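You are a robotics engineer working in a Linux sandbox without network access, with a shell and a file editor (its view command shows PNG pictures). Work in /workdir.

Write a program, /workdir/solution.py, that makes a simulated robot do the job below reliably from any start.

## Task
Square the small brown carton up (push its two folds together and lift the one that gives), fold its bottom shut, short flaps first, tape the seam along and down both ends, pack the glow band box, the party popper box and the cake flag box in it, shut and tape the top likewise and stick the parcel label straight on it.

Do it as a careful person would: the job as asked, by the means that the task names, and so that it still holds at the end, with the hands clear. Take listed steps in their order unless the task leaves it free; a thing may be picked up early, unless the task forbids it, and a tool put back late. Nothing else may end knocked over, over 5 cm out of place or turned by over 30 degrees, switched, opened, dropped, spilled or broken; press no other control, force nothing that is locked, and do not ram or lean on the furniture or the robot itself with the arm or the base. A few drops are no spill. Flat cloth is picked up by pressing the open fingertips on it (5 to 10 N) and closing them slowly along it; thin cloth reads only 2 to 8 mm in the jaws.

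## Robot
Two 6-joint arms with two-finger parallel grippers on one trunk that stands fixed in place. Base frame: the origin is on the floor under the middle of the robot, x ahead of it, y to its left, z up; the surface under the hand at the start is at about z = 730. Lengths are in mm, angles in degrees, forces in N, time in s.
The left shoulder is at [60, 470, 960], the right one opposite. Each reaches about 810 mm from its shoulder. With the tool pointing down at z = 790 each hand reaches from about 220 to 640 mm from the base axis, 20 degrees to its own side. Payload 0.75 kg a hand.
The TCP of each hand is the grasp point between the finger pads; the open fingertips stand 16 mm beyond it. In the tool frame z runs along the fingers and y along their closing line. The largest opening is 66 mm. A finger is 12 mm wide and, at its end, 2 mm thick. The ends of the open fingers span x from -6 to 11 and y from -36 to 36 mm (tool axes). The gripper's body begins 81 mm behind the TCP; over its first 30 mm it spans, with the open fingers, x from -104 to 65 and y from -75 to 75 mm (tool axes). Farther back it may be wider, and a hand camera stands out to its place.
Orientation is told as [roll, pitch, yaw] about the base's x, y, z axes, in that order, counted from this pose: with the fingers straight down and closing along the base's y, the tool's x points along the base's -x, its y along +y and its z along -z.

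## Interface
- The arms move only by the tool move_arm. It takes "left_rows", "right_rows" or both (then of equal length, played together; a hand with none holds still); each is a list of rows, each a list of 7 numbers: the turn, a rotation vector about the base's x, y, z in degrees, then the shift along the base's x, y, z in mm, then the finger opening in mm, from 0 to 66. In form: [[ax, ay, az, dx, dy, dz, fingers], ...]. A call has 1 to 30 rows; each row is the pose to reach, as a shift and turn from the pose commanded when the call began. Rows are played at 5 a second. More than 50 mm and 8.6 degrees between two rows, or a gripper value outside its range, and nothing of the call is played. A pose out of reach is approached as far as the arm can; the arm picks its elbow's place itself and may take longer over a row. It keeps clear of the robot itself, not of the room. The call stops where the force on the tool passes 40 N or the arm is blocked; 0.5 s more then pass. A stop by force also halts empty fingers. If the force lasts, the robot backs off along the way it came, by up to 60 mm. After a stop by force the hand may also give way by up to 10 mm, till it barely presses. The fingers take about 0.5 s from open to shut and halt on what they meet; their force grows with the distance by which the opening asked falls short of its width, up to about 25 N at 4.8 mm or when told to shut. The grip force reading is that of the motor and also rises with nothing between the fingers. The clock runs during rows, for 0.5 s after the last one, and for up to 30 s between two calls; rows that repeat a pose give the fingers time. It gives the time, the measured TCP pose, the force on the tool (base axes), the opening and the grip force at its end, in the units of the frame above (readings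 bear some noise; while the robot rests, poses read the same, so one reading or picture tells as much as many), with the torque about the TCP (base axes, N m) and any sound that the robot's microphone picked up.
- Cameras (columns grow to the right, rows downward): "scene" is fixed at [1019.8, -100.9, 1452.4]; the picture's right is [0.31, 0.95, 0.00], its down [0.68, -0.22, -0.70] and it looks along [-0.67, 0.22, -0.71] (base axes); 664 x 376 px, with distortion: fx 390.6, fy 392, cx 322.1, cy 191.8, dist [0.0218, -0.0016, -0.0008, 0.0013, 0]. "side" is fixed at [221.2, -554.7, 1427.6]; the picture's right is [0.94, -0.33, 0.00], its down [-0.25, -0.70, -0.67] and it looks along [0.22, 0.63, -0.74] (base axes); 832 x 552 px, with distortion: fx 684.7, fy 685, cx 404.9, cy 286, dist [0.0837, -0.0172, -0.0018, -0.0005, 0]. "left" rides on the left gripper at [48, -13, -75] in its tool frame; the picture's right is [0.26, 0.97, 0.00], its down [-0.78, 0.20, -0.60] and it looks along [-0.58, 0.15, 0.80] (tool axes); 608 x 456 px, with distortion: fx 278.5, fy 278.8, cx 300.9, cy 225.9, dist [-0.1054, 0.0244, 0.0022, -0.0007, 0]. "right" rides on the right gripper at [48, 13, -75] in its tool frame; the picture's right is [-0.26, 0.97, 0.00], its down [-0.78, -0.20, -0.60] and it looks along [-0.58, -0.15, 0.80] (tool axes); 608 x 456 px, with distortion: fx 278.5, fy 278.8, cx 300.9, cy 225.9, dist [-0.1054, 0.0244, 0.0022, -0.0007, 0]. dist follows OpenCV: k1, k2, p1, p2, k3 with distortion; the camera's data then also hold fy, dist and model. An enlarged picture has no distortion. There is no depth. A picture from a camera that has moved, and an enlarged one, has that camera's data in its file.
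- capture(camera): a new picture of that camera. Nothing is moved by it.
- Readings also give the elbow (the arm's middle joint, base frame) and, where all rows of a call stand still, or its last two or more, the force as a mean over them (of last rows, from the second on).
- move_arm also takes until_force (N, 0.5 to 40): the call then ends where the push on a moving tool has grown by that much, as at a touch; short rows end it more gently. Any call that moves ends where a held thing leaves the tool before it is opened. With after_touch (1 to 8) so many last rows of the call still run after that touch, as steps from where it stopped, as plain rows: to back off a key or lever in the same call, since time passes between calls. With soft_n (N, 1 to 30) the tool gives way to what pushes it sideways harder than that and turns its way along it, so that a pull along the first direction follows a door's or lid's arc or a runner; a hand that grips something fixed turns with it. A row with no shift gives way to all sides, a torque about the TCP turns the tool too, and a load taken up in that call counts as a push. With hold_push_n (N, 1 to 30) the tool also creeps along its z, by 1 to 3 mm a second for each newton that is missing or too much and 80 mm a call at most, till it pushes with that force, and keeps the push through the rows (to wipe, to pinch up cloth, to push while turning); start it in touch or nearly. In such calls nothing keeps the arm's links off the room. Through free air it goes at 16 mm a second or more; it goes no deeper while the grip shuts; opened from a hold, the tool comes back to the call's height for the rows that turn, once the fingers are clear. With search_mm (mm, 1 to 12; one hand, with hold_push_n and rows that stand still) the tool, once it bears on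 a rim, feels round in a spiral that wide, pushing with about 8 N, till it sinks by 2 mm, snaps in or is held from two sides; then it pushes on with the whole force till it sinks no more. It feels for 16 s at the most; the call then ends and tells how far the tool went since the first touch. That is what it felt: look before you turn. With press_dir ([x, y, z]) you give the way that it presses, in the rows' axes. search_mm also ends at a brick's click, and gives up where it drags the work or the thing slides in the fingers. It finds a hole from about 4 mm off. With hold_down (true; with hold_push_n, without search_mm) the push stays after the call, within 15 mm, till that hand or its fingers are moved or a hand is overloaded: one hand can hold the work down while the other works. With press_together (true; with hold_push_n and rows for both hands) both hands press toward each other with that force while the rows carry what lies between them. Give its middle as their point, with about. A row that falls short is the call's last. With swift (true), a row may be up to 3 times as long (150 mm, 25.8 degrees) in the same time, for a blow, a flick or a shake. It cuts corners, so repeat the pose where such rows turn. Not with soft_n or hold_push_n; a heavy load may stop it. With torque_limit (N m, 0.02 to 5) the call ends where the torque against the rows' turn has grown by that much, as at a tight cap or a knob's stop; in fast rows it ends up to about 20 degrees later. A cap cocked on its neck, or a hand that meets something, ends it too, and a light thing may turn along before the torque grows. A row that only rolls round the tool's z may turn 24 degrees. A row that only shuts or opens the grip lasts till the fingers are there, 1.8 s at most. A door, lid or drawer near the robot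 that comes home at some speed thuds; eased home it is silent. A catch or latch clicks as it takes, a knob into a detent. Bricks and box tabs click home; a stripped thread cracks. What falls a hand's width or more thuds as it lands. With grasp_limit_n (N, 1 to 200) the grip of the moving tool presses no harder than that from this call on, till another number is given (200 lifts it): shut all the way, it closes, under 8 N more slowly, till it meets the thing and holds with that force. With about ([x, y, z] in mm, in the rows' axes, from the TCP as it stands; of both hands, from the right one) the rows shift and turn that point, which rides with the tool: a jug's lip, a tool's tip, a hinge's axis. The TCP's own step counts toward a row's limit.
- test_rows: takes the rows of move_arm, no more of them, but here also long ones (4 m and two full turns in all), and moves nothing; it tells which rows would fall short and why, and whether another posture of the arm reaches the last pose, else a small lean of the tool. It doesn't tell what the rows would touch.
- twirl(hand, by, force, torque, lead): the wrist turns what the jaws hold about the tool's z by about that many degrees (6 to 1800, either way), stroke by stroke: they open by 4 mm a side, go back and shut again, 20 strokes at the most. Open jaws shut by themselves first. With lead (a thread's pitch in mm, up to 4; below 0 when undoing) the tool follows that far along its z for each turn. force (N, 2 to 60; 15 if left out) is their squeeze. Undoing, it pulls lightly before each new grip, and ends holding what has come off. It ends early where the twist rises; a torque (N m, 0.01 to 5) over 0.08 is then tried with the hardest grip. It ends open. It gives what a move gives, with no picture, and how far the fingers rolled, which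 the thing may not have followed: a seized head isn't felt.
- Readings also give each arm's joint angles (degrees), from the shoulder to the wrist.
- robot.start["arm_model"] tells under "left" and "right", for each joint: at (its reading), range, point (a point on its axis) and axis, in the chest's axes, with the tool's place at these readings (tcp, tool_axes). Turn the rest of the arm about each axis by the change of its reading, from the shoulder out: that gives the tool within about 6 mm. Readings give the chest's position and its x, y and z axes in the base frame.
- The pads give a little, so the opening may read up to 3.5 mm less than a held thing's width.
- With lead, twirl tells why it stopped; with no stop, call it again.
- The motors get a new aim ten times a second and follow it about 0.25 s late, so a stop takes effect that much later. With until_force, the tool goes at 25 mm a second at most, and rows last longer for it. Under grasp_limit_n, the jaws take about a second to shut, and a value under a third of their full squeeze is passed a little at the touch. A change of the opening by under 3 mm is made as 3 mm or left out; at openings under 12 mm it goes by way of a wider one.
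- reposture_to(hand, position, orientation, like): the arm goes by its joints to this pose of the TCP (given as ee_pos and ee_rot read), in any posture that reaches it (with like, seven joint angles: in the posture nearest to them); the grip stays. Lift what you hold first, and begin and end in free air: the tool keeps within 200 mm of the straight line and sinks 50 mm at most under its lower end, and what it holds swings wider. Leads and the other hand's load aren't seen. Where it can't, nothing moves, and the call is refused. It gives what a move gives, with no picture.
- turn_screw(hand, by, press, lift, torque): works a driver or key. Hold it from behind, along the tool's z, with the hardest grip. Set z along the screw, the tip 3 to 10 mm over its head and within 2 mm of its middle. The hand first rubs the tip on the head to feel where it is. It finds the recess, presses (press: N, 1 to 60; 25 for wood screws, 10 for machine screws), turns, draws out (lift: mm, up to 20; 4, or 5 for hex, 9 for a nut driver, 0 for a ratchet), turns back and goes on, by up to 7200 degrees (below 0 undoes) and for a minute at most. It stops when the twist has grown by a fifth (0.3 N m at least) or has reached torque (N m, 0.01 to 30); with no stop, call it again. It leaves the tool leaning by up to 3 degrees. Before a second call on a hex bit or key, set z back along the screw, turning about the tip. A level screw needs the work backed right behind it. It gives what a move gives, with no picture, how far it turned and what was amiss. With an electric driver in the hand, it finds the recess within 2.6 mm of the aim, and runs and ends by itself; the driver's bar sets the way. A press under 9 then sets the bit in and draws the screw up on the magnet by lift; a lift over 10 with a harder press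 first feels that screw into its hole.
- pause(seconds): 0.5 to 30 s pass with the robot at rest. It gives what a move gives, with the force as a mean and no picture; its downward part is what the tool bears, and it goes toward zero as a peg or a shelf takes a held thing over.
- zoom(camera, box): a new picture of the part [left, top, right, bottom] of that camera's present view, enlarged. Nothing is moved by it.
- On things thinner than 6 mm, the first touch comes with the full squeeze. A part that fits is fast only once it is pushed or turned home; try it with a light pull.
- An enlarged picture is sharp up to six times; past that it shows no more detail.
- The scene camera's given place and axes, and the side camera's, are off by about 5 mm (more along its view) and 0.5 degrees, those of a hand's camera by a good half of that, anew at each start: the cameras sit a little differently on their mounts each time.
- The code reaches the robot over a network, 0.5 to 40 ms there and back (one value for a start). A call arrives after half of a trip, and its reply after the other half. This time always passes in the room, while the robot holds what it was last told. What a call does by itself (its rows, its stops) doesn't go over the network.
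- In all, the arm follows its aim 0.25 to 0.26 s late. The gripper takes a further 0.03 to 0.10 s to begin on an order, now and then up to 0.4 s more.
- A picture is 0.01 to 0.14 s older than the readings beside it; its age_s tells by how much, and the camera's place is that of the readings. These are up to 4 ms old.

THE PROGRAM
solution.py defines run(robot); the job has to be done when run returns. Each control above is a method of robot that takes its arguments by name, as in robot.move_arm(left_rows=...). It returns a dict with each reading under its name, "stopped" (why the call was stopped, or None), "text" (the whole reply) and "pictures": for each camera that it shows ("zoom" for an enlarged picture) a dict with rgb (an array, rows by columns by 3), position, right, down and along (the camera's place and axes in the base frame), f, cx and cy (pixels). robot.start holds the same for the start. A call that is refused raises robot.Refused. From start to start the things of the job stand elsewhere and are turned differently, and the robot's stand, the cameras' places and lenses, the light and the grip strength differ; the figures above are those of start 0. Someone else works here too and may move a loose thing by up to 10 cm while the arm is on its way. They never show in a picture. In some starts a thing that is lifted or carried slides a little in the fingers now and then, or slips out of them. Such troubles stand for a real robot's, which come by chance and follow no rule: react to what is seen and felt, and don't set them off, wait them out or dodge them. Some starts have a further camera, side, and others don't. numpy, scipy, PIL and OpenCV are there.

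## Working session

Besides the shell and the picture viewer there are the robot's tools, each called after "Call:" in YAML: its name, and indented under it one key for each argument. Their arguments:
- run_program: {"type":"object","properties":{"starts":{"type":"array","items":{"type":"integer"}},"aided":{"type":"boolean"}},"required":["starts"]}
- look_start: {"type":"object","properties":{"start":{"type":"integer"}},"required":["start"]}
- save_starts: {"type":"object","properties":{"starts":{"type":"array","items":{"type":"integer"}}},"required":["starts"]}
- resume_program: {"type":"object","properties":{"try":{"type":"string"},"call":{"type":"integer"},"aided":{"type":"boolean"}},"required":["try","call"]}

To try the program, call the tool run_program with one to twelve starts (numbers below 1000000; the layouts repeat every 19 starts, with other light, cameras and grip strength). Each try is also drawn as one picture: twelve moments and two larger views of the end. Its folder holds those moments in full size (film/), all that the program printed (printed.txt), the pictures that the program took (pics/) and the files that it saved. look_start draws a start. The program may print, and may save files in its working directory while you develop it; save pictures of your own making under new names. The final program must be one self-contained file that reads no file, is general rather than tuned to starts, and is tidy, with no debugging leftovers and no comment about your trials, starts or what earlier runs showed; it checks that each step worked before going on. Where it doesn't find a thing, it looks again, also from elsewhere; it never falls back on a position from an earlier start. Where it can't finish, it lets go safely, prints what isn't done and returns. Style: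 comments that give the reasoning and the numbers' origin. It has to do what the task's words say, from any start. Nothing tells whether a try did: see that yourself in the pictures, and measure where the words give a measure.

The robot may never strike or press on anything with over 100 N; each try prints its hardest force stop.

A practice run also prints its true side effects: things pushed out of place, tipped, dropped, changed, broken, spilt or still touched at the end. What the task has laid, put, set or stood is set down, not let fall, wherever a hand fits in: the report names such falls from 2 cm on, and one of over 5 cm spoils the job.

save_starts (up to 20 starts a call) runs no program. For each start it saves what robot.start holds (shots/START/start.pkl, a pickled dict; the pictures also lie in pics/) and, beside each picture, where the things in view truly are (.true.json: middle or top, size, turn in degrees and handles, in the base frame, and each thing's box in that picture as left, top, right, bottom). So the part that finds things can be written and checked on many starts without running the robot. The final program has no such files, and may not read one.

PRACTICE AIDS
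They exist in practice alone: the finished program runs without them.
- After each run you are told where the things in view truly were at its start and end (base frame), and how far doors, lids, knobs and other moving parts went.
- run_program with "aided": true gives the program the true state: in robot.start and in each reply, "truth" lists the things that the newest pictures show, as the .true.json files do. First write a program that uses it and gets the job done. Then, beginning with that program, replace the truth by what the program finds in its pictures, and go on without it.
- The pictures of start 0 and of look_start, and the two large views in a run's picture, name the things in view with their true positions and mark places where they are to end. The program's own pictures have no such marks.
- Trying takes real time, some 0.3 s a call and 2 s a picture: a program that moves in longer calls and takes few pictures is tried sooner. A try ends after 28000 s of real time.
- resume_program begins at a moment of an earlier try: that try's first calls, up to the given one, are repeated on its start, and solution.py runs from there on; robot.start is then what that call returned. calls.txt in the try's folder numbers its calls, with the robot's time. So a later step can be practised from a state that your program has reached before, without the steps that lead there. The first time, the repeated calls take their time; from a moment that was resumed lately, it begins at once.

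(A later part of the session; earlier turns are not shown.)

```bash
cd /workdir; sed -n 700,923p w/job.py; cat w/dev2.py
```

```text
            self.move([{**at(wall - 10, -56, 5, 0 * u, square, aside), 'left': (None, None, None, -20 * Z)}], step=8)
            if on_wall or not on_top:
                break
        self.move([at(wall - 110, -20, 10, az=min(self.carton.az, 84))], step=8)
        self.shift(h, 40 * u + 90 * Z)
        return on_top and on_wall

    # ------------------------------------------------------------ packing

    def spread(self):
        carton = self.carton

        def at(out, z):
            return {h: (*tip(carton.c + s * out * carton.v + z * Z, lean(carton.az + 90 + 90 * s, 30), (2, 0, 16)), 0)
                    for h, s in SIDE.items()}

        self.arrive(at(58, 155))
        self.move([at(60, 100)], step=15)
        self.move([at(75, 100), at(100, 98), at(100, 98), at(100, 98)], step=6)
        self.move([at(60, 100), at(60, 155)], step=15)
        self.see_carton(upper=(0, -8, 0, -8))
        if max(self.carton.upper[1::2]) > 10:
            raise Trouble('a long flap leans into the carton')

    def off_the_stand(self, h, p, R):
        """The tool, leant away from the robot as far as it takes to reach a place next to its stand. The robot
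        keeps 12 mm off the stand by its own readings. A light box tips by that much as the jaws close."""
        axis = np.cross(R[:, 1], Z)
        for away in range(0, 21, 4):
            leant = turn(away * np.sign(axis[1]) * axis) @ R
            q = solve(h, p, leant)
            if q is None or gaps(np.vstack([arm_balls(h, o, 66) for o in (q, q - self.offset[h])]), self.room['stand']) > 17 + 4 * self.again:
                break
        return leant

    def pack(self, name):
        h, along, across, tilt, pitch, ahead = self.PACKING[name]
        (length, width, height), carton = BOXES[name], self.carton
        inside = turn(-tilt * carton.u) @ lean(carton.az + 90 + 90 * SIDE[h], pitch)
        roll = solve(h, carton.c + along * carton.u + 100 * Z, inside)[5]

        def facing(box):
            options = [(solve(h, box.centre + 20 * Z, lean(az, pitch)), az) for az in (box.yaw, box.yaw + 180)]
            return min(options, key=lambda o: 999 if comfort(h, o[0]) < 0 else abs(o[0][5] - roll))[1]

        def put_back():
            self.approach({h: (p + 60 * Z, R, 0)})
            self.move([{h: (p,)}] + [{h: (p, R, 66)}] * 3 + [{h: (p + 60 * Z,)}], step=8)
            self.load[h] = None
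            self.note(name, box)

        if not self.room[name] and lies_inside(name, self.see_carton(steep=True), self.carton):
            return
        self.put_back[h] = put_back
        for _ in range(3):
            box = self.see(name, h, facing(self.things[name]) + 180)
            R = lean(facing(box), pitch)
            p = box.centre + (height / 2 - 1) * Z - ahead * heading(facing(box))
            middle, along_box = (box.centre - p) @ R, R.T @ box.R
            R = self.off_the_stand(h, p, R)
            self.approach({h: (p + 50 * Z, R, 66)})
            self.go(h, p + 30 * Z, g=min(66, width + 20))
            self.settle(h)
            if not self.still_there(name, h):
                self.shift(h, 40 * Z)
                continue
            self.go(h, p, step=8)
            self.go(h, g=0, grasp_limit_n=12)
            self.go(h)
            if abs(self.width(h) - width) < 6:
                self.load[h] = moved(np.array(lattice(np.linspace(-1, 1, 7) * (length / 2 - 20), [0], [0], 27), float),
                                     middle, along_box)
                self.room[name] = []
                try:
                    self.go(h, p + 170 * Z, step=20)
                    if self.width(h) > width - 8:
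                        break
                except Dropped:
                    pass
                self.load[h] = None
                self.note(name, box)
            self.move([{h: (None, None, 66)}] * 3)
            self.shift(h, 60 * Z)
        else:
            raise Trouble(f'the {name} can not be picked up')

        floor = TABLE + 9 + width / 2 * abs(sin(tilt)) + height / 2 * cos(tilt)
        clear = np.clip(along, length / 2 - 95, 95 - length / 2)

        def at(shift, up, opening=0):
            return {h: (*tip(vec(*carton.place, floor + up) + shift * carton.u + across * carton.v, inside, middle), opening)}

        self.arrive(at(clear, 185))
        self.move([at(clear, 55)], step=15)
        self.move([at(along, 50), at(along, 0)], step=8)
        self.move([at(along, 0, width + 8)] * 3)
        self.load[h] = None
        self.move([at(along, 25, width + 8), at(clear, 35, width + 8), at(clear, 185, width + 8)], step=12, grasp_limit_n=200)
        if not lies_inside(name, self.see_carton(steep=True), self.carton):
            raise Trouble(f'the {name} is not in the carton')

    # ------------------------------------------------------------ label

    def label_places(self, carton):
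        """The free edge's place and the label's direction for a label lengthwise on either long flap."""
        for side in (1, -1):
            for az in (carton.az + 180, carton.az):
                for shift in (0, 15):
                    yield carton.c + 52.5 * Z + side * 32 * carton.v - (57 + shift) * heading(az), az

    def laying_room(self, carton, edge, az, grasp, flipped):
        way = [label_stop(edge, az, grasp, along, up, 0, 18) for along, up in (self.LAY[0], self.LAY[-1])]
        way.append(label_stop(edge, az, grasp, 14, 8, 10, 18, back=35))
        if any(q is None or q[4] < 14 for q in (solve('left', *stop['left'][:2]) for stop in way)):
            return -99
        dabs = [{**way[1], **dab_stop(edge + reach * heading(az), 0)} for reach in (62, 97)]
        dabs += [dab_stop(edge + reach * heading(az), 50) for reach in (17, 97)]
        return min(self.ease(way + dabs, flipped, ('carton',)), self.ease(way, flipped, blocks=carton.blocks(), fingers=False) + 10)

    def laying(self, carton, grasp, flipped):
        """The room, the free edge's place and the label's direction for the best way to lay it."""
        options = [(min(15, self.laying_room(carton, *place, grasp, flipped)), *place) for place in self.label_places(carton)]
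        return max(options, key=lambda option: option[0])

    def label_plan(self, label):
        edge, plans = label.at((-57, 0, 0)), []
        cartons = [self.carton] + [self.carton.but(place=place, az=az) for place in ((365, -15), (380, 10), (410, -20))
                                   for az in (47, 60, 75, 90, 110)]
        skews = [side * skew for skew in (15, 30, 45, 52, 60, 70) for side in (1, -1)]
        for skew, roll, flipped in itertools.product([0] + skews, (90, -90), (['left'], [])):
            grasp = skew, roll
            way = [label_stop(edge, label.yaw, grasp, *stop) for stop in ((-20, 60), (-20, 6), *self.PEEL)]
            room = min(self.ease(way, flipped, ('label feeder',)), 15)
            if room > 3 and min(solve('left', *stop['left'][:2])[4] for stop in way) > 14:
                for carton in cartons:
                    cost = abs(skew) / 15 + (carton is not self.carton) * (3 + abs(carton.az - self.carton.az) / 30)
                    plans.append((min(room, self.laying(carton, grasp, flipped)[0]) - cost, grasp, flipped, carton))
                if max(plan[0] for plan in plans) > 8:
                    break
        if not plans:
            raise Trouble('the label is out of reach')
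        return max(plans, key=lambda plan: plan[0])[1:]

    def take_label(self):
        h = 'left'
        label = self.see('label feeder', h, 90).label()
        for tries_left in (2, 1, 0):
            grasp, flipped, carton = self.label_plan(label)
            if carton is self.carton or not tries_left:
                break
            self.shove(carton.place, carton.az - self.carton.az)

        def at(*how):
            return label_stop(label.at((-57, 0, 0)), label.yaw, grasp, *how)

        def put_back():
            self.approach(at(*self.PEEL[-1], 0), flipped)
            self.load[h] = None
            self.move([at(*stop, 0) for stop in self.PEEL[::-1]] + [at(*self.PEEL[0])] * 3 + [at(-20, 6), at(-20, 60)], step=6)

        self.arrive(at(-20, 60), flipped, 'label feeder')
        self.move([at(-20, 6), at(-10, 6)], step=10)
        self.settle(h)
        self.move([at(*self.PEEL[0])], step=6)
        self.move([at(*self.PEEL[0], 0)] * 4)
        self.move([at(*stop, 0) for stop in self.PEEL], step=6)
        if fit_label([self.picture(h)], label, 5):
            raise Trouble('the label has stayed on the feeder')
        p, R = self.goal(h)
        droop = [p + (reach + 10) * heading(label.yaw) - reach * .65 * Z + side * heading(label.yaw + 90)
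                 for reach in (30, 60, 90) for side in (-20, 20)]
        self.load[h] = np.c_[(np.array(droop) - p) @ R, np.full(6, 22)]
        self.pinch, self.put_back[h] = (grasp, flipped), put_back

    def see_label(self):
        _, edge, az = self.laying(self.carton, *self.pinch)
        return fit_label(self.see_carton(steep=True), Block(edge + 57 * heading(az), Rz(az), (114, 76, .2)), 24)

    def stick_label(self):
        h = 'left'
        laid = self.load[h] is None and self.see_label()
        if self.load[h] is None and not laid:
            self.take_label()
        grasp, flipped = self.pinch
        edge, az = (laid.at((-57, 0, 0)), laid.yaw) if laid else self.laying(self.carton, grasp, flipped)[1:]

        def at(along, up, opening=0, back=0.):
            return label_stop(edge, az, grasp, along, up, opening, 18, back)

        def over(reach, up, force=0.):
            return dab_stop(edge + reach * heading(az), up, force)

        def dab(reach):
            self.move([over(reach, 12), over(reach, 0, 3), over(reach, 0, 8), over(reach, 12)], step=6)

        if not laid:
            self.arrive(at(*self.LAY[0]), flipped)
            self.move([at(*self.LAY[1])], step=10)
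            self.settle(h)
            self.load[h] = None
            self.move([at(*stop) for stop in self.LAY[2:]], step=4)
        self.approach(over(97, 50))
        dab(97)
        dab(62)
        if not laid:
            self.move([at(14, 8, 10)] * 3 + [at(14, 8, 10, 35)], step=4)
            self.move([at(14, 50, 10, 90)], step=15)
        dab(17)
        self.move([over(17, 50)])
        laid = self.see_label()
        if not laid or abs(wrap(laid.yaw - self.carton.az, 180)) > 6:
            raise Trouble('the label does not lie straight on the carton')


def run(robot):
    packer = Packer(robot)
    steps = packer.steps()
    for k, (name, step) in enumerate(steps):
        if not packer.attempt(name, step):
            with contextlib.suppress(Trouble):
                packer.let_go()
            print('Not done: ' + ', '.join(name for name, _ in steps[k:]))
            return
    print('The parcel is packed, taped and labelled.')


# ================= development harness (not part of the final program)
import pickle, os, sys, time, copy, traceback
_log=open('log.txt','w') if os.getcwd().startswith('/workdir/runs') else sys.stdout
def log(*a): _log.write(' '.join(str(x) for x in a)+'\n'); _log.flush()
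def F(v,n=0): return str(np.round(np.asarray(v,float),n).tolist()).replace('.0,',',').replace('.0]',']').replace(', ',',')
class Spy:
    def __init__(s,robot): s.robot=robot; s.Refused=robot.Refused; s.start=robot.start; s.n=0; s.tr={}; s.fresh={}; s.shots=0; s.t0=time.time(); s.take(robot.start)
    def take(s,r):
        s.new={t['name'].replace('small brown ',''):t for t in r.get('truth',[])}
        for k,t in s.new.items():
            o=s.tr.get(k)
            if o and 'carton' not in k and P.__dict__.get('step',0)<13 and 'size' in t and norm(vec(*t['centre'])-o['centre'])>25 and not any(v is not None for v in P.load.values()): log(f'#{s.n}   moved',k,o['centre'],t['centre'],t['yaw'])
        s.tr.update(s.new)
    def __getattr__(s,name):
        def call(**a):
            r=getattr(s.robot,name)(**a); s.n+=1; s.take(r)
            if name in('capture','zoom'): s.shots+=1; return r
            if r['stopped']: log(f'#{s.n} STOPPED',r['stopped'][:90])
            if 'out of reach' in r['text']: log(f'#{s.n} STOPPED short',re.search(r'\w+ hand out of reach.*',r['text']).group()[:170])
            if name=='reposture_to' and P.__dict__.get('step',0): log(f'#{s.n} jump',a['hand'])
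            f=sys._getframe(1)
            while f and f.f_code.co_name in('call','play','move','go','shift','<lambda>'): f=f.f_back
            s.where=f'{f.f_code.co_name}:{f.f_lineno}'
            return r
        return call
FITS=[]; TRACE=open('trace.txt','w') if _log is not sys.stdout else open(os.devnull,'w')
_play=Arms.play
def play(self,rows,**k):
    n=len(self.heard); before=dict(self.sent),{h:self.reading(h) for h in HANDS}
    try:
        _play(self,rows,**k)
        for h in rows[0]: LAGS.append(dict(h=h,where=S.where,step=P.step,sent=self.sent[h],read=self.reading(h),sense=self.sense[h],aim=self.aim[h],trim=self.trim[h],push=self.push[h],load=self.load[h] is not None,sent0=before[0][h],read0=before[1][h],rows=np.array([r[h][0] for r in rows[-4:]]),n=len(rows)))
    finally:
        L=self.last; TRACE.write(f"#{S.n} {S.where} "+' '.join(f"{h[0]} p={F(self.pose(h)[0])} e={F(self.error(h),1)} F={F(L[h+'_contact_force'])} w={L[h+'_width']}" for h in rows[0])+' '+' '.join(self.heard[n:])+'\n'); TRACE.flush()
Arms.play=play
_picture=Watcher.picture
def picture(self,h):
    v=_picture(self,h); v.truth=S.new; v.index=S.shots; v.call=S.n; v.state=dict(step=P.step,tool={k:self.pose(k) for k in HANDS},width={k:self.width(k) for k in HANDS},room=copy.copy(self.room)); SHOTS.append(v)
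    for k in range(26*0,len(SHOTS)-(40 if P.step==0 else 14)):
        if not isinstance(SHOTS[k],dict): SHOTS[k]=bare(SHOTS[k])
    return v
Watcher.picture=picture; SHOTS=[]
def bare(v):
    if isinstance(v,dict): return v
    d=dict(v.__dict__); d.pop('rgb'); d['free']=cv2.imencode('.png',d['free'])[1]; return {k:x for k,x in d.items() if not k.startswith('_')}
def plain(o):
    if isinstance(o,(Block,Carton,Rig)): return ('obj',type(o).__name__,plain(o.__dict__))
    if isinstance(o,dict): return {k:plain(v) for k,v in o.items()}
    if isinstance(o,(list,tuple)): return type(o)(plain(v) for v in o)
    return o
def live(o):
    if isinstance(o,tuple) and len(o)==3 and isinstance(o[0],str) and o[0]=='obj': x=object.__new__(globals()[o[1]]); x.__dict__.update(live(o[2])); return x
    if isinstance(o,dict): return {k:live(v) for k,v in o.items()}
    if isinstance(o,(list,tuple)): return type(o)(live(v) for v in o)
    return o
def true_thing(name,T):
    t=T.get({'tape gun':'red tape gun'}.get(name,name))
    if not t: return None
    if name=='tape gun': return Gun(t['centre'],Rz(t['yaw']))
    if name=='label feeder':
        return Feeder(vec(*t['centre'][:2],776.5),Rz(t['yaw']+90))
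    return Block(t['centre'],Rz(t['yaw']),t['size'])
def true_carton(T,guess):
    t=T.get('carton')
    if not t: return None
    az=guess.az+wrap(t['yaw']-guess.az,180); c=vec(*t['centre']); u,v=heading(az),heading(az-90)
    a=[T[k]['now'] for k in('carton right wall','carton left wall') if k in T]+[180-T[k]['now'] for k in('carton back wall',) if k in T]; a=a[0] if a else guess.shear
    if t['tilt']<45 or t['tilt']>135:
        lower=guess.lower; g=guess.but(lying=True,az=az,shear=a if not lower else 90.,place=c-(75*cos(a)*u if not lower else 0))
    else:
        s=np.sign((guess.c-c)@v); e=1 if s>0 else -1; own=heading(t['yaw']+180)
        g=guess.but(lying=False,az=az,place=c+s*(1.75+75*sin(a))*v-75*cos(a)*own,shear=a if (own@u)*s>0 else 180-a)
    up=list(guess.upper); ends='top' if guess.lower else 'bottom'
    for k,f in T.items():
        if k.endswith(ends+' flap') and not g.lying:
            d=vec(*f['centre'])-g.c; short='left' in k or 'right' in k
            up[(0 if d@u>0 else 2) if short else (1 if d@v>0 else 3)]=f['now']
    return g.but(upper=up)
HPRY=10.3
def true_held(T,pose):
    t=T.get('red tape gun')
    if not t: return None
    p,R=pose; c=(t['centre']-p)@R; d=(vec(*t['centre'])-t['handles'][0])@R
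    return HeldGun(c,Ry(-atan2(d[2],d[0]))@Rx(180)@Rz(-atan2(d[1],np.hypot(d[0],d[2]))-HPRY))
def merged(views):
    T={}
    for v in views: T.update(v.truth)
    return T
def tell(o):
    if o is None: return 'None'
    if isinstance(o,Carton): return f"{F(o.place,1)} az {o.az:.1f} sh {o.shear:.0f} {F(o.upper)}"
    if isinstance(o,HeldGun): return f"{F(o.centre,1)} hang {o.hang:.1f} pry {-np.degrees(np.arcsin(o.R[1,0])):.1f}"
    return f"{F(o.centre,1)} yaw {o.yaw:.1f}"
REAL={k:globals().get(k) for k in('find_things','fit_carton','fit_thing','stays','fit_held_gun')}
USE=set(REAL); _strangers=strangers
def strangers(views,things): return DRY_OTHERS if DRY else _strangers(views,things)
DRY_OTHERS=[]
def record(kind,views,guess,true,*args,name=''):
    FITS.append(plain(dict(kind=kind,name=name,views=[v.index for v in views],guess=guess,true=true,step=P.step,call=S.n,pose=P.pose('right'))))
    got=None
    if REAL[kind] and not DRY:
        t=time.time(); got=REAL[kind](*args); t=time.time()-t
    if DRY: log(f'#{S.n} {name or kind[4:]}',tell(guess))
    else:
        W=got if kind!='fit_held_gun' or not got else HeldGun(args[1][0]+args[1][1]@got.centre,args[1][1]@got.R)
        log(f'#{S.n} {name or kind[4:]} v{views[-1].index}',tell(got),f'r{rating(name or ("carton" if kind=="fit_carton" else "tape gun"),views,W):.2f}' if got else '','| true',tell(true),f'{t:.0f}s' if t>2 else '')
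    return got if kind in USE and not DRY else true
def fit_carton(views,guess): return record('fit_carton',views,guess,guess if DRY else true_carton(merged(views[-2:]),guess),views,guess)
def fit_thing(name,views,guess,boards): return record('fit_thing',views,guess,guess if DRY else true_thing(name,merged(views[-1:])),name,views,guess,boards,name=name)
def fit_held_gun(views,pose): return record('fit_held_gun',views,P.held_gun,P.held_gun if DRY else true_held(merged(views),pose),views,pose)
def stays(name,views,thing):
    T=merged(views); t=true_carton(T,thing) if name=='carton' else true_thing(name,T)
    FITS.append(plain(dict(kind='stays',name=name,views=[v.index for v in views],guess=thing,true=t,step=P.step,call=S.n)))
    if DRY: return True
    got=REAL['stays'](name,views,thing); off=norm(t.centre-thing.centre) if t else 0
    if not got or off>12: log(f'#{S.n} stays',name,got,f'true off {off:.0f}',f'r{rating(name,views,slide(views,COLOURS[name],thing,9,3)):.2f}')
    return got
_he=height_error
def height_error(views):
    if DRY: return 0.
    e=_he(views); log('   height error',e); return e
_tape=tape_along
def tape_along(views,carton):
    if DRY: return np.ones(15,bool)
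    t=_tape(views,carton); log('   tape',''.join('.#'[int(x)] for x in t)); return t
def find_things(views):
    T=S.tr; out={k:true_thing(k,T) for k in(*BOXES,'tape gun','label feeder','order board','tape gun board')}
    out['carton']=true_carton(T,Carton((400,0),90.,True,2.)); g=out['glow band box']
    if out['tape gun'] is None: out['tape gun']=Gun(vec(*g.at((59.5,-120,0))[:2],768),g.R)
    if out['tape gun board'] is None: out['tape gun board']=Block(vec(*g.at((60.5,-90,0))[:2],734.5),g.R,(350,240,9))
    g=out['party popper box']
    if out['label feeder'] is None: out['label feeder']=Feeder(vec(*g.at((0,141,0))[:2],776.5),g.R@Rz(90))
    if out['order board'] is None: out['order board']=Block(vec(*g.at((0,40,0))[:2],734.5),g.R,(160,340,9))
    FITS.append(plain(dict(kind='find_things',views=[v.index for v in views],true=out)))
    pass
    if REAL['find_things'] and not DRY:
        got=REAL['find_things'](views)
        log('  ',*[f'{k[:6]}:'+(F((got[k].centre-out[k].centre)[:2]) if k in got else 'MISSING') for k in out])
        if 'find_things' in USE: return got
    return out
Carton.taped=False
def print(*a):
    e=sys.exc_info()[1]
    if DRY and e: raise e
    log('TROUBLE',f'#{S.n}',*a,*([[f'{f.name}:{f.lineno}' for f in traceback.extract_tb(e.__traceback__)][1:]] if e else []))
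    if not DRY: dump()
_inside,_label=lies_inside,fit_label
def lies_inside(name,views,carton):
    if DRY: return True
    r=_inside(name,views,carton); log('   inside',r); return r
def fit_label(views,guess,reach):
    if DRY: return guess if reach>9 else None
    r=_label(views,guess,reach); t=[x for k,x in merged(views).items() if 'label' in k and 'feeder' not in k]
    log('   label',tell(r),'guess',tell(guess),r and f"r{support(views,('white',),*outline(r)).mean():.2f}",[(x['centre'],x['yaw'],x.get('tilt')) for x in t]); return r
DRY=False; RESUME=None; UNTIL=99; STATES={}
KEYS={}; LAGS=[]
def dump(): pickle.dump(KEYS,open('keys.pkl','wb')); pickle.dump(dict(lags=LAGS,states=STATES,fits=FITS,shots=plain([bare(v) for v in SHOTS])),open('state.pkl','wb'))
def run(robot):
    global P,S
    P=Packer.__new__(Packer); P.load={}; S=Spy(robot); S.where=''; Packer.__init__(P,S); first=0
    if robot.start['clock']>1:
        import glob
        key=lambda r:np.r_[r['left_joint angles'],r['right_joint angles']]
        for f in sorted(glob.glob('/workdir/runs/*/keys.pkl'))[::-1]:
            c=[(np.abs(q-key(robot.start)).max()+abs(t-robot.start['clock'])/20,k) for k,(t,q) in pickle.load(open(f,'rb')).items()]
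            if min(c)[0]<1.5 and os.path.dirname(f)!=os.getcwd() and (not RESUME or any(r in f for r in RESUME)): break
        else: log('no state'); return
        d=pickle.load(open(f.replace('keys','state'),'rb'))['states']; first=min(c)[1]; log('resumed',f,first,round(min(c)[0],2))
        S.n,S.tr,state=d[first]; P.__dict__.update(live(state)); STAND[:]=state.get('STAND',0); STATES.update({k:v for k,v in d.items() if k<first})
        KEYS.update({k:v for k,v in pickle.load(open(f,'rb')).items() if k<first})
    try:
        for k,(name,step) in list(enumerate(P.steps()))[first:UNTIL]:
            P.step=k; P.STAND=STAND.copy(); STATES[k]=copy.deepcopy((S.n,S.tr,plain({a:b for a,b in P.__dict__.items() if a not in('robot','last','put_back')})))
            KEYS[k]=(P.last['clock'],np.r_[P.last['left_joint angles'],P.last['right_joint angles']])
            log(f'== {k} {name} at call {S.n}, {time.time()-S.t0:.0f}s',__import__('resource').getrusage(0).ru_maxrss//1024,'MB')
            if not P.attempt(name,step): P.let_go(); raise Trouble('gave up')
            if not DRY: dump()
        STATES[k+1]=copy.deepcopy((S.n,S.tr,plain({a:b for a,b in P.__dict__.items() if a not in('robot','last','put_back')})))
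        KEYS[k+1]=(P.last['clock'],np.r_[P.last['left_joint angles'],P.last['right_joint angles']])
        log(f'== done at call {S.n}, {time.time()-S.t0:.0f}s')
    except Exception as e: log('FAILED',f'#{S.n}',repr(e),[f'{f.name}:{f.lineno}' for f in traceback.extract_tb(e.__traceback__)][1:]) if not isinstance(e,Stopped) else log('FAILED',f'#{S.n}',[f'{f.name}:{f.lineno}' for f in traceback.extract_tb(e.__traceback__)][1:])
    if not DRY: dump()
```

```bash
cd /workdir; cat w/find.py
```

```text
# ---------------------------------------------------------------- finding things

# Hue (degrees) and least saturation of each paint, in a picture balanced so that the table is grey.
PAINTS = {'card': (18, 44, .25), 'green': (85, 170, .22), 'blue': (195, 250, .22), 'pink': (315, 378, .16), 'red': (340, 376, .3)}


def sample(image, pixels):
    """An image's values at pixels, and zero outside of it."""
    flat = np.float32(pixels).reshape(-1, 2)
    rows = np.pad(flat, ((0, -len(flat) % 512), (0, 0))).reshape(-1, 512, 2)
    values = cv2.remap(image, rows, None, cv2.INTER_LINEAR) if len(flat) else image[:0]
    return values.reshape(-1, *image.shape[2:])[:len(flat)].reshape(pixels.shape[:-1] + image.shape[2:])


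@functools.lru_cache(10)
def balanced(view):
    """The picture in parts of the table's colour, which takes out exposure and colour cast."""
    rgb = cv2.GaussianBlur(np.float32(view.rgb), (0, 0), .7)
    points = np.array(lattice(range(220, 590, 8), range(-540, 720, 8), [TABLE], 0), float)[:, :3]
    pixels = view.project(points[np.linalg.norm(points - view.p, axis=1) < 3 * (view.p[2] - TABLE)])
    seen = sample(rgb, pixels)[sample(view.free, pixels) > 0]
    grey = seen[(seen.min(1) > 70) & (np.abs(seen[:, :2] / (seen[:, 2:] + 1) - (.89, .93)) < (.19, .12)).all(1)]
    return rgb / np.float32(np.median(grey, 0) if len(grey) > 20 else (175, 180, 200))


@functools.lru_cache(60)
def painted(view, paint):
    """Where the picture has that paint."""
    hue, saturation, value = cv2.split(cv2.cvtColor(balanced(view), cv2.COLOR_RGB2HSV))
    if paint in PAINTS:
        low, high, least = PAINTS[paint]
        mask = ((hue - low) % 360 < high - low) & (saturation > least) & (value > .12)
        if paint == 'card':  # Where its red is overexposed, brown turns pale yellow.
            mask |= (view.rgb[..., 0] > 245) & (abs(hue - 45) < 22) & (abs(saturation - .25) < .15)
    else:
        grey = saturation < .25
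        mask = {'black': grey & (value < .55), 'pale': grey & (value > .9), 'white': grey & (value > 1.1),
                'odd': (value > 1.15) | (saturation > .3) & (value > .4)}[paint]
    return np.uint8(255) * (mask & (view.free > 0))


@functools.lru_cache(24)
def edges(view, paints, blur):
    """Thin ridges along the edges near these paints, as cosine and sine of twice their normal's direction."""
    if blur:
        wide = cv2.GaussianBlur(edges(view, paints, 0), (0, 0), blur) * np.hypot(1, blur / .8)
        return np.float32(wide / np.maximum(1, np.linalg.norm(wide, axis=2, keepdims=True)))
    image = np.log(balanced(view) + .15)
    gx, gy = cv2.Sobel(image, -1, 1, 0, scale=1 / 8), cv2.Sobel(image, -1, 0, 1, scale=1 / 8)
    power = (gx * gx + gy * gy).sum(2)
    near = cv2.dilate(np.max([painted(view, paint) for paint in paints], 0), np.ones((5, 5))) > 0
    weight = near * cv2.erode(view.free, np.ones((5, 5))) / (cv2.dilate(power, np.ones((3, 3))) + .035 ** 2)
    return np.float32(np.dstack([(gx * gx - gy * gy).sum(2), 2 * (gx * gy).sum(2)]) * weight[..., None])


def block_marks(block):
    """Marks along a block's edges: place, tangent and the normals of the two faces that meet there."""
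    marks = []
    for i, j, k in ((0, 1, 2), (1, 2, 0), (2, 0, 1)):
        count = int(block.half[i] / 4)
        along = np.linspace(-1, 1, 2 * count + 1)[1::2, None] * block.half[i] * block.R[:, i]
        for a, b in itertools.product((block.R[:, j], -block.R[:, j]), (block.R[:, k], -block.R[:, k])):
            marks.append(np.c_[block.centre + a * block.half[j] + b * block.half[k] + along, np.tile(np.r_[block.R[:, i], a, b], (count, 1))])
    return np.vstack(marks).reshape(-1, 4, 3)


def ring_marks(gun, centre, radius, z):
    return np.array([[gun.at(centre + radius * heading(a) + z * Z), *(gun.R @ d for d in (heading(a + 90), heading(a), np.sign(z) * Z))]
                     for a in np.arange(0, 360, 360 / radius)])


def outline(thing):
    """A thing's marks, and the blocks that can hide them."""
    if isinstance(thing, Gun):
        handle = thing.part((-87.5, -16, 0), (131, 19, 28))
        rings = [ring_marks(thing, Gun.ROLL, radius, z) for radius, z in ((54, 24), (54, -24), (37.5, 25))]
        roll = [Block(thing.at(Gun.ROLL), thing.R @ Rz(a), (103, 28, 47)) for a in range(0, 180, 30)]
        if isinstance(thing, HeldGun):
            tab = Block(thing.at((140.5, -33.5, 0)), thing.R @ Rz(-43.5), (26, .2, 48))
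            roller = [ring_marks(thing, Gun.ROLLER, 12, z) for z in (24, -24)]
            return np.vstack([block_marks(tab)] * 2 + roller + rings), [handle, tab] + roll
        return np.vstack([block_marks(handle)] * 2 + rings), [handle] + roll
    blocks = [thing.part((5.2, 0, -.5), (107.5, 120, 74)), thing.label()] if isinstance(thing, Feeder) else thing.blocks()
    return np.vstack([block_marks(block) for block in blocks]), blocks


def in_sight(view, marks, blocks):
    """Those of the marks that face the camera with nothing in between."""
    rays = view.p - marks[:, 0]
    facing = np.einsum('nkj,nj->nk', marks[:, 2:], rays).max(1) > 0
    marks, rays = marks[facing], rays[facing]
    R, centre, half = (np.array([getattr(b, name) for b in blocks]) for name in ('R', 'centre', 'half'))
    start, step = (marks[:, 0] - centre[:, None]) @ R, rays @ R + 1e-9
    reach = np.abs(np.maximum(half - .1, .05)[:, None] / step)
    enter, leave = (-start / step - reach).max(2), (-start / step + reach).min(2)
    return marks[~((enter < leave) & (leave > 0) & (enter < 1)).any(0)]


def agreement(view, paints, blur, points, tangents):
    """For points (..., n, 3) with tangents (n, 3): how well the picture has an edge there, from -1 to 1."""
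    middle = points.reshape(-1, *tangents.shape).mean(0)
    along = view.project(middle + tangents) - view.project(middle)
    twice = 2 * atan2(along[:, 1], along[:, 0])
    found = sample(edges(view, paints, blur), view.project(points))
    return -found[..., 0] * cos(twice) - found[..., 1] * sin(twice)


def support(views, paints, marks, blocks, blur=1.):
    """The agreement of all marks that the pictures can show."""
    found = []
    for view in views:
        shown = in_sight(view, marks, blocks)
        shown = shown[sample(view.free, view.project(shown[:, 0])) > 0]
        found.append(agreement(view, paints, blur, shown[:, 0], shown[:, 1]) if len(shown) else [])
    return np.concatenate(found)


def slide(views, paints, thing, reach, swing, axes=np.eye(3)):
    """Shift a thing in the plane of the first two axes and turn it about the third till its edges fit best:
    first all over the given range on blurred edges, then ever nearer on sharper ones."""
    grain = np.median([norm(view.p - thing.centre) / view.focal[0] for view in views])
    for blur in (4., 2., 1., 1.):
        marks, blocks = outline(thing)
        radius = np.sqrt(((marks[:, 0] - thing.centre) ** 2).sum(1).mean())
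        step = min(blur * grain, reach / 3)
        shifts = np.arange(-(reach // step), reach // step + 1) * step
        shifts = np.array([a * axes[:, 0] + b * axes[:, 1] for a in shifts for b in shifts])
        twist = min(np.degrees(step / radius), swing / 2)
        angles = np.arange(-(swing // twist), swing // twist + 1) * twist
        score = np.zeros((len(angles), len(shifts)))
        for view in views:
            shown = in_sight(view, marks, blocks)[::2 if blur > 2 else 1]
            for (row, angle), first in itertools.product(zip(score, angles), range(0, len(shown), 64)):
                R, some = turn(axes[:, 2] * angle), shown[first:first + 64]
                points = thing.centre + (some[:, 0] - thing.centre) @ R.T + shifts[:, None]
                row += agreement(view, paints, blur, points, some[:, 1] @ R.T).sum(1)
        i, j = np.unravel_index(score.argmax(), score.shape)
        thing, reach, swing = thing.moved(shifts[j], turn(axes[:, 2] * angles[i])), 1.2 * step, 1.2 * twist
    return thing


BOXES = {'glow band box': (180, 36, 36), 'party popper box': (110, 52, 42), 'cake flag box': (95, 50, 32)}
BOARDS = {'tape gun board': (350, 240, 9), 'order board': (160, 340, 9)}
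CARD, ONE_WAY = ('card',), ('tape gun', 'label feeder')
# In the order of the search: what is found can't be taken for a later thing.
COLOURS = {'tape gun': ('red', 'card'), 'glow band box': ('green',), 'party popper box': ('blue',), 'cake flag box': ('pink', 'pale'),
           'label feeder': ('black', 'white'), 'carton': CARD, **dict.fromkeys(BOARDS, CARD)}
# The table as a grid of cells of 4 mm.
CELLS = np.stack(np.meshgrid(np.arange(140., 720, 4), np.arange(-620., 760, 4), [0.], indexing='ij'), -1)[:, :, 0]
ON_TABLE = CELLS[..., 0] > 170


def make(name, place=(0, 0), yaw=0., floor=TABLE + 9):
    """A thing as it lies on a board, or on another floor."""
    if name == 'carton':
        return Carton(place, 90 + wrap(yaw, 180), lying=True, shear=2.)
    if name in ONE_WAY:
        kind, height = (Gun, 29) if name == 'tape gun' else (Feeder, 37.5)
        return kind(vec(*place, floor + height), Rz(yaw))
    size = {**BOXES, **BOARDS}[name]
    return Block(vec(*place, (TABLE if name in BOARDS else floor) + size[2] / 2), Rz(yaw), size)


def patches(name, thing):
    """A thing's painted patches, each as a block whose middle is at the level where it is best seen."""
    if name == 'tape gun':
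        return [('red', thing.part((38, 8.5, 25), (64, 64, 0))), ('red', thing.part((-87.5, -16, 10), (131, 21, 0)))]
    if name == 'label feeder':
        return [('black', thing.part((0, 0, -30), (118, 120, 0))), ('white', thing.label())]
    if name == 'carton':
        return [('card', Block(thing.c, Rz(thing.az - 90), (253, 372, 0)))]
    if name in BOXES:
        return [(COLOURS[name][0], thing), ('white', thing.part((0, 0, thing.half[2]), (66, 2 * thing.half[1] - 12, 0)))]
    return [('card', thing)]


def within(block, points, by=0.):
    """Whether points lie over or under a level block that is grown by so much."""
    return (np.abs((points - block.centre) @ block.R)[..., :2] < block.half[:2] + by).all(-1)


def plan_view(views, paint, level):
    """For each cell the share of the pictures that show that paint there, at that level."""
    points, votes, count = CELLS + level * Z, 0, .3
    for view in views:
        pixels = view.project(points)
        seen = (sample(view.free, pixels) > 0) * np.clip(3 * (view.p[2] - level) / np.linalg.norm(points - view.p, axis=2) - 1, 0, 1)
        votes, count = votes + seen * sample(painted(view, paint), pixels) / 255, count + seen
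    return np.float32(votes / count)


def candidates(views, name, area):
    """Places and turns within an area of cells at which the plan view is like a thing: each of its patches
    painted, and a rim round that not. The best comes first, and the others differ from it in their turn."""
    parts, found = patches(name, make(name)), []
    maps = [plan_view(views, paint, block.centre[2]) * area for paint, block in parts]
    size = int(max(norm(block.half) + norm(block.centre[:2]) for _, block in parts) / 4) + 5
    grid, period = CELLS[:2 * size + 1, :2 * size + 1] - CELLS[size, size], 360 if name in ONE_WAY else 180
    for yaw in range(0, period, 6):
        points, score = grid @ Rz(yaw), 1
        for (_, block), share in zip(parts, maps):
            inside = within(block, points)
            rim = within(block, points, 16) & ~inside
            kernel = inside / inside.sum() - .6 * rim / rim.sum()
            score = score * np.maximum(cv2.filter2D(share, -1, kernel, borderType=cv2.BORDER_CONSTANT), 0)
        found.append((score.max(), yaw, tuple(CELLS[np.unravel_index(score.argmax(), score.shape)][:2])))
    least = max(.4 * max(found)[0], .02)
    while found and max(found)[0] > least:
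        _, yaw, place = max(found)
        yield place, yaw
        found = [other for other in found if abs(wrap(other[1] - yaw, period)) > 25]


def rating(name, views, thing):
    """How well the pictures bear a thing out: 0.4 to 0.75 where it truly is, under 0.3 elsewhere."""
    found = support(views, COLOURS[name], *outline(thing))
    return found.sum() / max(len(found), 25)


def best_of(name, views, options, least=.36):
    """The first option that fits well, else the best one, or None if none fits."""
    best = None
    for thing in options:
        value = rating(name, views, thing)
        if value > least:
            best, least = thing, value
        if value > .47:
            break
    return best


def showing(views, place, count=6):
    """The nearest pictures that show a place, and not from too low."""
    good = [view for view in views if sample(view.free, view.project(place)[None])[0] and unit(view.p - place)[2] > .45]
    return sorted(good, key=lambda view: norm(view.p - place))[:count]


def search(views, name, area, boards=None, least=.36):
    """A thing, wherever it lies within an area of cells, or None. It lies on a board unless the boards say otherwise."""
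    guesses = [make(name, place, yaw) for place, yaw in itertools.islice(candidates(views, name, area), 5)]
    if boards:
        guesses = [make(name, g.centre[:2], g.yaw, TABLE + 9 * any(within(b, g.centre) for b in boards)) for g in guesses]
    near = showing(views, guesses[0].centre) if guesses else []
    return best_of(name, near, (slide(near, COLOURS[name], guess, 30, 14) for guess in guesses), least) if near else None


def find_things(views):
    """All things of the job that the pictures show."""
    things, area = {}, ON_TABLE
    for name in COLOURS:
        thing = search(views, name, area, least=.2 if name in BOARDS else .36)  # What lies on a board hides much of its rim.
        if thing:
            things[name] = thing
            if COLOURS[name][0] in ('red', 'card'):
                area = area & ~np.any([within(block, CELLS, 6) for _, block in patches(name, thing)], 0)
    return things


def strangers(views, things):
    """Whatever else lies on the table, as blocks; their height is taken as 60 mm."""
    odd = plan_view(views, 'odd', TABLE + 15) > .6
    for name, thing in things.items():
        odd &= ~within(patches(name, thing)[0][1] if name == 'carton' else thing, CELLS, 30)
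    count, labels = cv2.connectedComponents(cv2.morphologyEx(np.uint8(odd), cv2.MORPH_OPEN, np.ones((7, 7))))
    boxes = [cv2.minAreaRect(np.float32(CELLS[labels == k][:, :2])) for k in range(1, count)]
    return [Block((*middle, TABLE + 30), Rz(yaw), (*size, 60)) for middle, size, yaw in boxes if size[0] * size[1] > 2500]


def lengthwise(name, views, thing):
    """The thing where it fits best along its own length; its long edges alone would fit anywhere."""
    return max((thing.moved(shift * thing.R[:, 0], np.eye(3)) for shift in range(-108, 109, 4)),
               key=lambda option: (support(views, COLOURS[name], *outline(option), 2.) - .2).sum())


def fit_thing(name, views, guess, boards):
    """A thing at or near its last place, or as far off as someone may have moved it."""
    def refined(thing):
        return thing and slide(views, COLOURS[name], lengthwise(name, views, thing), 6, 3)

    near = refined(slide(views, COLOURS[name], guess, 14, 6))
    if rating(name, views, near) > .6 and norm(near.centre - guess.centre) < 15:
        return near
    far = refined(search(views, name, np.linalg.norm((CELLS - guess.centre)[..., :2], axis=2) < 170 + guess.half[0], boards))
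    return best_of(name, views, [max(filter(None, (far, near)), key=lambda thing: rating(name, views, thing))], .5)


def stays(name, views, thing):
    """Whether a last look from close by still finds the thing in its place."""
    seen = slide(views, COLOURS[name], thing, 9, 3)
    seen = seen if name == 'carton' else lengthwise(name, views, seen)
    return norm(seen.centre - thing.centre) < 7 and rating(name, views, seen) > (.15 if name == 'carton' else .35)


def lies_inside(name, views, carton):
    """Whether a box is seen in the open carton. Its paint fills at least 6 % of the mouth in the better picture,
    and the print on the other boxes at most 1.5 %."""
    mouth = np.array([carton.c + a * carton.u + b * carton.v + 50 * Z for a in range(-104, 105, 4) for b in range(-70, 71, 4)])
    return max(sample(painted(view, COLOURS[name][0]), view.project(mouth)).mean() for view in views) > .03 * 255


def fit_label(views, guess, reach):
    """The label within reach of a guess, or None. One edge alone would give a support of 0.35."""
    label = slide(views, ('white',), guess, reach, reach / 2)
    found = support(views, ('white',), *outline(label))
    return label if found.sum() > .45 * max(len(found), 25) else None


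def tape_along(views, carton):
    """Whether there is tape at 15 places along the seam, from the left end wall over the top to the right one.
    Tape has at least 23 % more red to its blue than the card beside it, and bare card at most 8 %."""
    ends = [[(carton.c + s * 113.7 * carton.u + z * Z, s * carton.u) for z in (5, 20, 35)] for s in (1, -1)]
    top = [(carton.c + along * carton.u + 52 * Z, Z) for along in range(100, -101, -25)]
    found = []
    for place, normal in ends[0] + top + ends[1][::-1]:
        contrasts = [0]
        for view in views:
            pixels = view.project(place + vec(-14, -8, 8, 14, -50, -40, 40, 50)[:, None] * carton.v)
            colour, free = np.log(sample(balanced(view), pixels) + .02), sample(view.free, pixels) > 0
            red = colour[:, 0] - colour[:, 2]
            if unit(view.p - place) @ normal > .25 and min(free[:4].sum(), free[4:].sum()) > 1:
                contrasts.append(np.median(red[:4][free[:4]]) - np.median(red[4:][free[4:]]))
        found.append(max(contrasts) > .14)
    return np.array(found)


def climb(merit, start, steps):
    """Follow a merit uphill, in ever smaller steps on ever sharper edges. Returns the merit and the place reached."""
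    for blur, size in ((3., 1), (1.5, .5), (1., .25)):
        best = merit(start, blur)
        for step in [*size * np.array(steps), *-size * np.array(steps)] * 3:
            while (value := merit(start + step, blur)) > best:
                best, start = value, start + step
    return best, tuple(start)


def height_error(views):
    """How much higher than they are the pictures show the gun and the boxes."""
    def error(name, thing):
        marks, blocks = outline(thing)
        shown = [(view, in_sight(view, marks, blocks)) for view in showing(views, thing.centre, 10)]

        def merit(how, blur):
            R = Rz(how[3])
            return sum(agreement(view, COLOURS[name], blur, thing.centre + how[:3] + (own[:, 0] - thing.centre) @ R.T,
                                 own[:, 1] @ R.T).sum() for view, own in shown if len(own))

        return max(climb(merit, vec(0, 0, z, 0), np.diag([2, 2, 2, 1])) for z in (-7, 0, 7))[1][2]

    found = {name: search(views, name, ON_TABLE, least=.25) for name in ('tape gun', *BOXES)}
    return np.median([error(name, thing) for name, thing in found.items() if thing] or [0])


def fit_held_gun(views, pose):
    """The gun in the tool's axes, or None."""
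    def placed(how):
        gun = HeldGun.hanging(*how)
        return HeldGun(pose[0] + pose[1] @ gun.centre, pose[1] @ gun.R)

    def merit(how, blur):
        odd = norm((how - vec(how[0], 0, 63, 8)) / (10, 10, 10, 5))
        return support(views, COLOURS['tape gun'], *outline(placed(how)), blur).sum() - 3 * odd ** 2

    grid = [vec(angle, pry, along, 8) for angle in range(9, 64, 3) for pry in (-6, -3, 0, 3, 6) for along in (58, 66, 74)]
    steps = (1.5, 0, 0, 0), (0, 1.5, 0, 0), (0, 0, 4, 0), (0, 0, 0, 3), (1, 0, 0, 3.5)
    how = max(climb(merit, start, steps) for start in sorted(grid, key=lambda how: -merit(how, 4.))[:3])[1]
    return best_of('tape gun', views, [placed(how)]) and HeldGun.hanging(*how)


def refine_carton(views, guess, reach, swing):
    """The carton's place, shear and flap angles, beginning with a guess."""
    def merit(option, part=slice(None)):
        blocks = option.blocks()
        found = support(views, CARD, np.vstack([block_marks(block) for block in blocks[part]]), blocks, 1.5)
        return (found - .25).sum() - np.abs(option.upper - guess.upper) @ (.25, .04, .25, .04)

    def sheared(shear):
        """While it lies, most of what is seen is the upper wall, so that one is kept in its place."""
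        return carton.but(shear=shear, place=carton.place + carton.lying * 75 * (cos(shear) - cos(carton.shear)) * carton.u[:2])

    carton = slide(views, CARD, guess, reach, swing)
    for changes, wide in ((np.arange(-24, 25, 4), True), (np.arange(-4, 5, 2), False)):
        if guess.shear > 15 and not guess.lower:
            carton = max((sheared(carton.shear + change / 2) for change in changes), key=merit)
        for k in (1, 3, 0, 2) * (not guess.lying and not guess.taped):
            if k % 2 or max(carton.upper[1::2]) < 45:
                angles = np.arange(-30, 96 if k % 2 else 126, 5) if wide else carton.upper[k] + changes
                carton = max((carton.but(upper=np.where(np.arange(4) == k, angle, carton.upper)) for angle in angles),
                             key=lambda option: merit(option, slice(3 * k + 1, 3 * k + 2)))
        carton = slide(views, CARD, carton, changes[-1] / 2, changes[-1] / 6)
    return carton


def fit_carton(views, guess):
    """The carton as the pictures show it, or None. If it isn't as expected, it is sought farther off,
    and an open tube also at other shears."""
    near = refine_carton(views, guess, 45, 12)
    if rating('carton', views, near) > .42:
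        return near
    shears = (2, 20, 40, 60, 80) if guess.lying and not guess.lower else (guess.shear,)
    return best_of('carton', views, itertools.chain([near], (refine_carton(views, guess.but(shear=a), 120, 24) for a in shears)), .33)
```

```bash
cd /workdir; cat w/t32.py | head -40; cat w/dry.sh; cat w/rep.sh; sed -n '/== 11/,$p' runs/091_start28/log.txt | cut -c1-200
```

```text
exec(open('w/vz.py').read()); sys.path.insert(0,'/workdir/w'); import lay
class Rb:
    def __init__(s,n): s.start=pickle.load(open(f'/workdir/shots/{n}/start.pkl','rb'))
def packer(n):
    P=Packer(Rb(n)); T=lay.things(n); P.note('carton',Carton((350,0),84.,lower=90.,upper=(90,)*4,taped=True))
    g=true_thing('party popper box',T); f=true_thing('label feeder',T) or Feeder(vec(*g.at((0,141,0))[:2],776.5),g.R@Rz(90))
    P.note('label feeder',f); P.note('order board',Block(vec(*g.at((0,40,0))[:2],734.5),g.R,(160,340,9)))
    g=true_thing('glow band box',T); P.note('tape gun',true_thing('tape gun',T) or Gun(vec(*g.at((59.5,-120,0))[:2],768),g.R))
    P.room['other things']=[Block((335 if n in(5,6,9,16,7,10) else 410,640,760),np.eye(3),(220,220,60)),Block((670,0,760),np.eye(3),(100,400,60))]
    return P
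if __name__=='__main__':
  for n in (9,16):
    P=packer(n); label=P.things['label feeder'].label(); edge=label.at((-57,0,0)); print(n,F(edge),label.yaw)
    for skew,roll,fl in itertools.product((30,45,52,60,70,-30,-45,-60,-70),(90,-90),(['left'],[])):
        way=[label_stop(edge,label.yaw,(skew,roll),*s) for s in((-20,60),(-20,6),*P.PEEL)]; room=min(P.ease(way,fl,('label feeder',)),15)
        if room>0 and min(solve('left',*s['left'][:2])[4] for s in way)>14:
            o=sorted([(round(P.laying(c,(skew,roll),fl)[0]),x,y,az) for x in(350,380,410) for y in(-20,10,40) for az in(45,60,75,90,110,130) for c in[P.carton.but(place=(x,y),az=az)]],reverse=True)
            print('  ',skew,roll,fl,round(room),o[:7])
#!/bin/sh
cd /workdir; OMP_NUM_THREADS=1 python3 w/dry2.py "$@" > /tmp/dry.txt 2>&1; grep -E "^[0-9]|FAILED|! square|! label|Error" /tmp/dry.txt | tr '\n' ' ' | sed 's/ \([0-9]*: calls\)/\n\1/g; s/  */ /g; s/array//g' | cut -c1-260; echo
grep -E "^[0-9]|^   ! [0-9]" /tmp/dry.txt | sed "s/'//g" | awk '/^[0-9]/{n=$1; next} {k=$2; $1="";$2=""; if(index(a[k],$0)==0) a[k]=a[k] " " n $0} END{for(k in a) print k, a[k]}' | sed 's/  */ /g' | sort -n | cut -c1-300
#!/bin/sh
# w/rep.sh 085 : compact report of a batch
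cd /workdir; for d in runs/$1_*; do echo "${d#runs/}: $(grep '^==' $d/log.txt | tail -1 | cut -c4-60) | $(grep -E '^   tape' $d/log.txt | cut -c9- | tr '\n' ' ')"; grep -E 'STOPPED|FAILED|TROUBLE| moved |None  |stays.* False|MISSING|NOTE' $d/log.txt | cut -c1-${2:-170} | head -${3:-6} | sed 's/^/    /'; done
== 11 packing the party popper box at call 379, 912s 334 MB
#382 party popper box v103 [472.9,347.1,760] yaw 79.5 r0.76 | true [470,355,760] yaw 80.0 
#383   moved party popper box [470.0, 355.0, 760.0] [440.0, 361.0, 760.0] 80.0
#387 stays party popper box False true off 36 r0.14
#391 party popper box v105 [443.1,353.7,760] yaw 79.1 r0.76 | true [440,361,760] yaw 80.0 
#395   moved parcel label [361.0, 374.0, 815.0] [387.0, 369.0, 818.0] 80.0
#396   moved parcel label [387.0, 369.0, 818.0] [355.0, 375.0, 814.0] 80.0
#396   moved label feeder [349.0, 376.0, 793.0] [330.0, 379.0, 776.0] 80.0
#402 party popper box v107 [422.3,357,760] yaw 78.6 r0.62 | true [419,364,760] yaw 79.0 
#406 STOPPED stopped in row 3 (left hand): the force on the tool passed its limit at 40 N (the readings
TROUBLE #406 Trouble with packing the party popper box: stopped in row 3 (left hand): the force on the tool passed its limit at 40 N (the readings are from after the stop); the commanded pose is now t
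#409 jump left
#410 jump right
#413 carton v110 [363.3,-2.9] az 83.8 sh 90 [0,-7,0,-8] r0.48 | true [363.6,-0.8] az 84.0 sh 92 [-1,-7,-1,-7] 
#416 party popper box v111 [422.3,357,760] yaw 78.4 r0.56 | true [419,364,760] yaw 79.0 
#420 STOPPED stopped in row 3 (left hand): the force on the tool passed its limit at 41 N (the readings
TROUBLE #420 Trouble with packing the party popper box: stopped in row 3 (left hand): the force on the tool passed its limit at 41 N (the readings are from after the stop); the commanded pose is now t
#424 jump left
#425 jump right
#428 carton v114 [362.7,-3.2] az 83.8 sh 90 [0,-7,0,-8] r0.48 | true [363.6,-0.8] az 84.0 sh 92 [-1,-7,-1,-7] 
#431 party popper box v115 [422,357,760] yaw 78.4 r0.57 | true [419,364,760] yaw 79.0 
#433 STOPPED stopped in row 1 (left hand): the force on the tool passed its limit at 43 N (the readings
TROUBLE #433 Trouble with packing the party popper box: stopped in row 1 (left hand): the force on the tool passed its limit at 43 N (the readings are from after the stop); the commanded pose is now t
#436 jump left
#437 jump right
#440 carton v117 [363,-3.4] az 84.0 sh 90 [0,-7,0,-8] r0.48 | true [363.6,-0.8] az 84.0 sh 92 [-1,-7,-1,-7] 
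#443 party popper box v118 [422,357.3,760] yaw 78.2 r0.56 | true [419,364,760] yaw 79.0 
#445 STOPPED stopped in row 1 (left hand): the force on the tool passed its limit at 44 N (the readings
TROUBLE #445 Trouble with packing the party popper box: stopped in row 1 (left hand): the force on the tool passed its limit at 44 N (the readings are from after the stop); the commanded pose is now t
FAILED #447 Trouble('gave up') []
```

```bash
cd /workdir; for d in runs/0[789]*; do grep -H " moved " $d/log.txt 2>/dev/null | grep -v "parcel label" | sed 's/runs\///; s/\/log.txt//' | cut -c1-130; done | sort -t: -k3 | awk '!s[$4 $5 $6 $7 $8 $9 $10 $11 $12]++' | head -40; ls runs | tail -12
```

```text
080_start22:#334   moved glow band box [325.0, -264.0, 757.0] [384.0, -270.0, 757.0] 6.0
080_start24:#85   moved party popper box [448.0, 328.0, 771.0] [447.0, 308.0, 790.0] 87.0
080_start24:#88   moved party popper box [448.0, 319.0, 790.0] [455.0, 364.0, 760.0] 86.0
080_start26:#471   moved cake flag box [337.0, -50.0, 753.0] [380.0, -54.0, 753.0] -44.0
080_start26:#471   moved glow band box [410.0, -8.0, 755.0] [389.0, 29.0, 755.0] 132.0
080_start26:#471   moved party popper box [350.0, 59.0, 758.0] [300.0, 22.0, 758.0] -44.0
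080_start26:#481   moved cake flag box [380.0, -53.0, 753.0] [408.0, 24.0, 754.0] 44.0
080_start26:#481   moved glow band box [389.0, 30.0, 755.0] [324.0, 36.0, 756.0] -139.0
080_start26:#481   moved party popper box [300.0, 23.0, 758.0] [329.0, -53.0, 758.0] 44.0
080_start26:#491   moved cake flag box [407.0, 25.0, 753.0] [380.0, 53.0, 753.0] 85.0
080_start26:#491   moved glow band box [324.0, 36.0, 755.0] [309.0, 8.0, 755.0] -99.0
080_start26:#491   moved party popper box [329.0, -54.0, 758.0] [371.0, -57.0, 758.0] 84.0
089_start32:#477   moved party popper box [416.0, 338.0, 760.0] [392.0, 319.0, 760.0] -82.0
091_start26:#384   moved cake flag box [275.0, 335.0, 755.0] [334.0, 350.0, 755.0] -91.0
091_start26:#385   moved cake flag box [334.0, 350.0, 755.0] [361.0, 358.0, 755.0] -91.0
091_start28:#383   moved party popper box [470.0, 355.0, 760.0] [440.0, 361.0, 760.0] 80.0
091_start28:#396   moved label feeder [349.0, 376.0, 793.0] [330.0, 379.0, 776.0] 80.0
089_start28
089_start30
089_start31
089_start32
089_start33
090_start23
091_start20
091_start25
091_start26
091_start27
091_start28
091_start29
```

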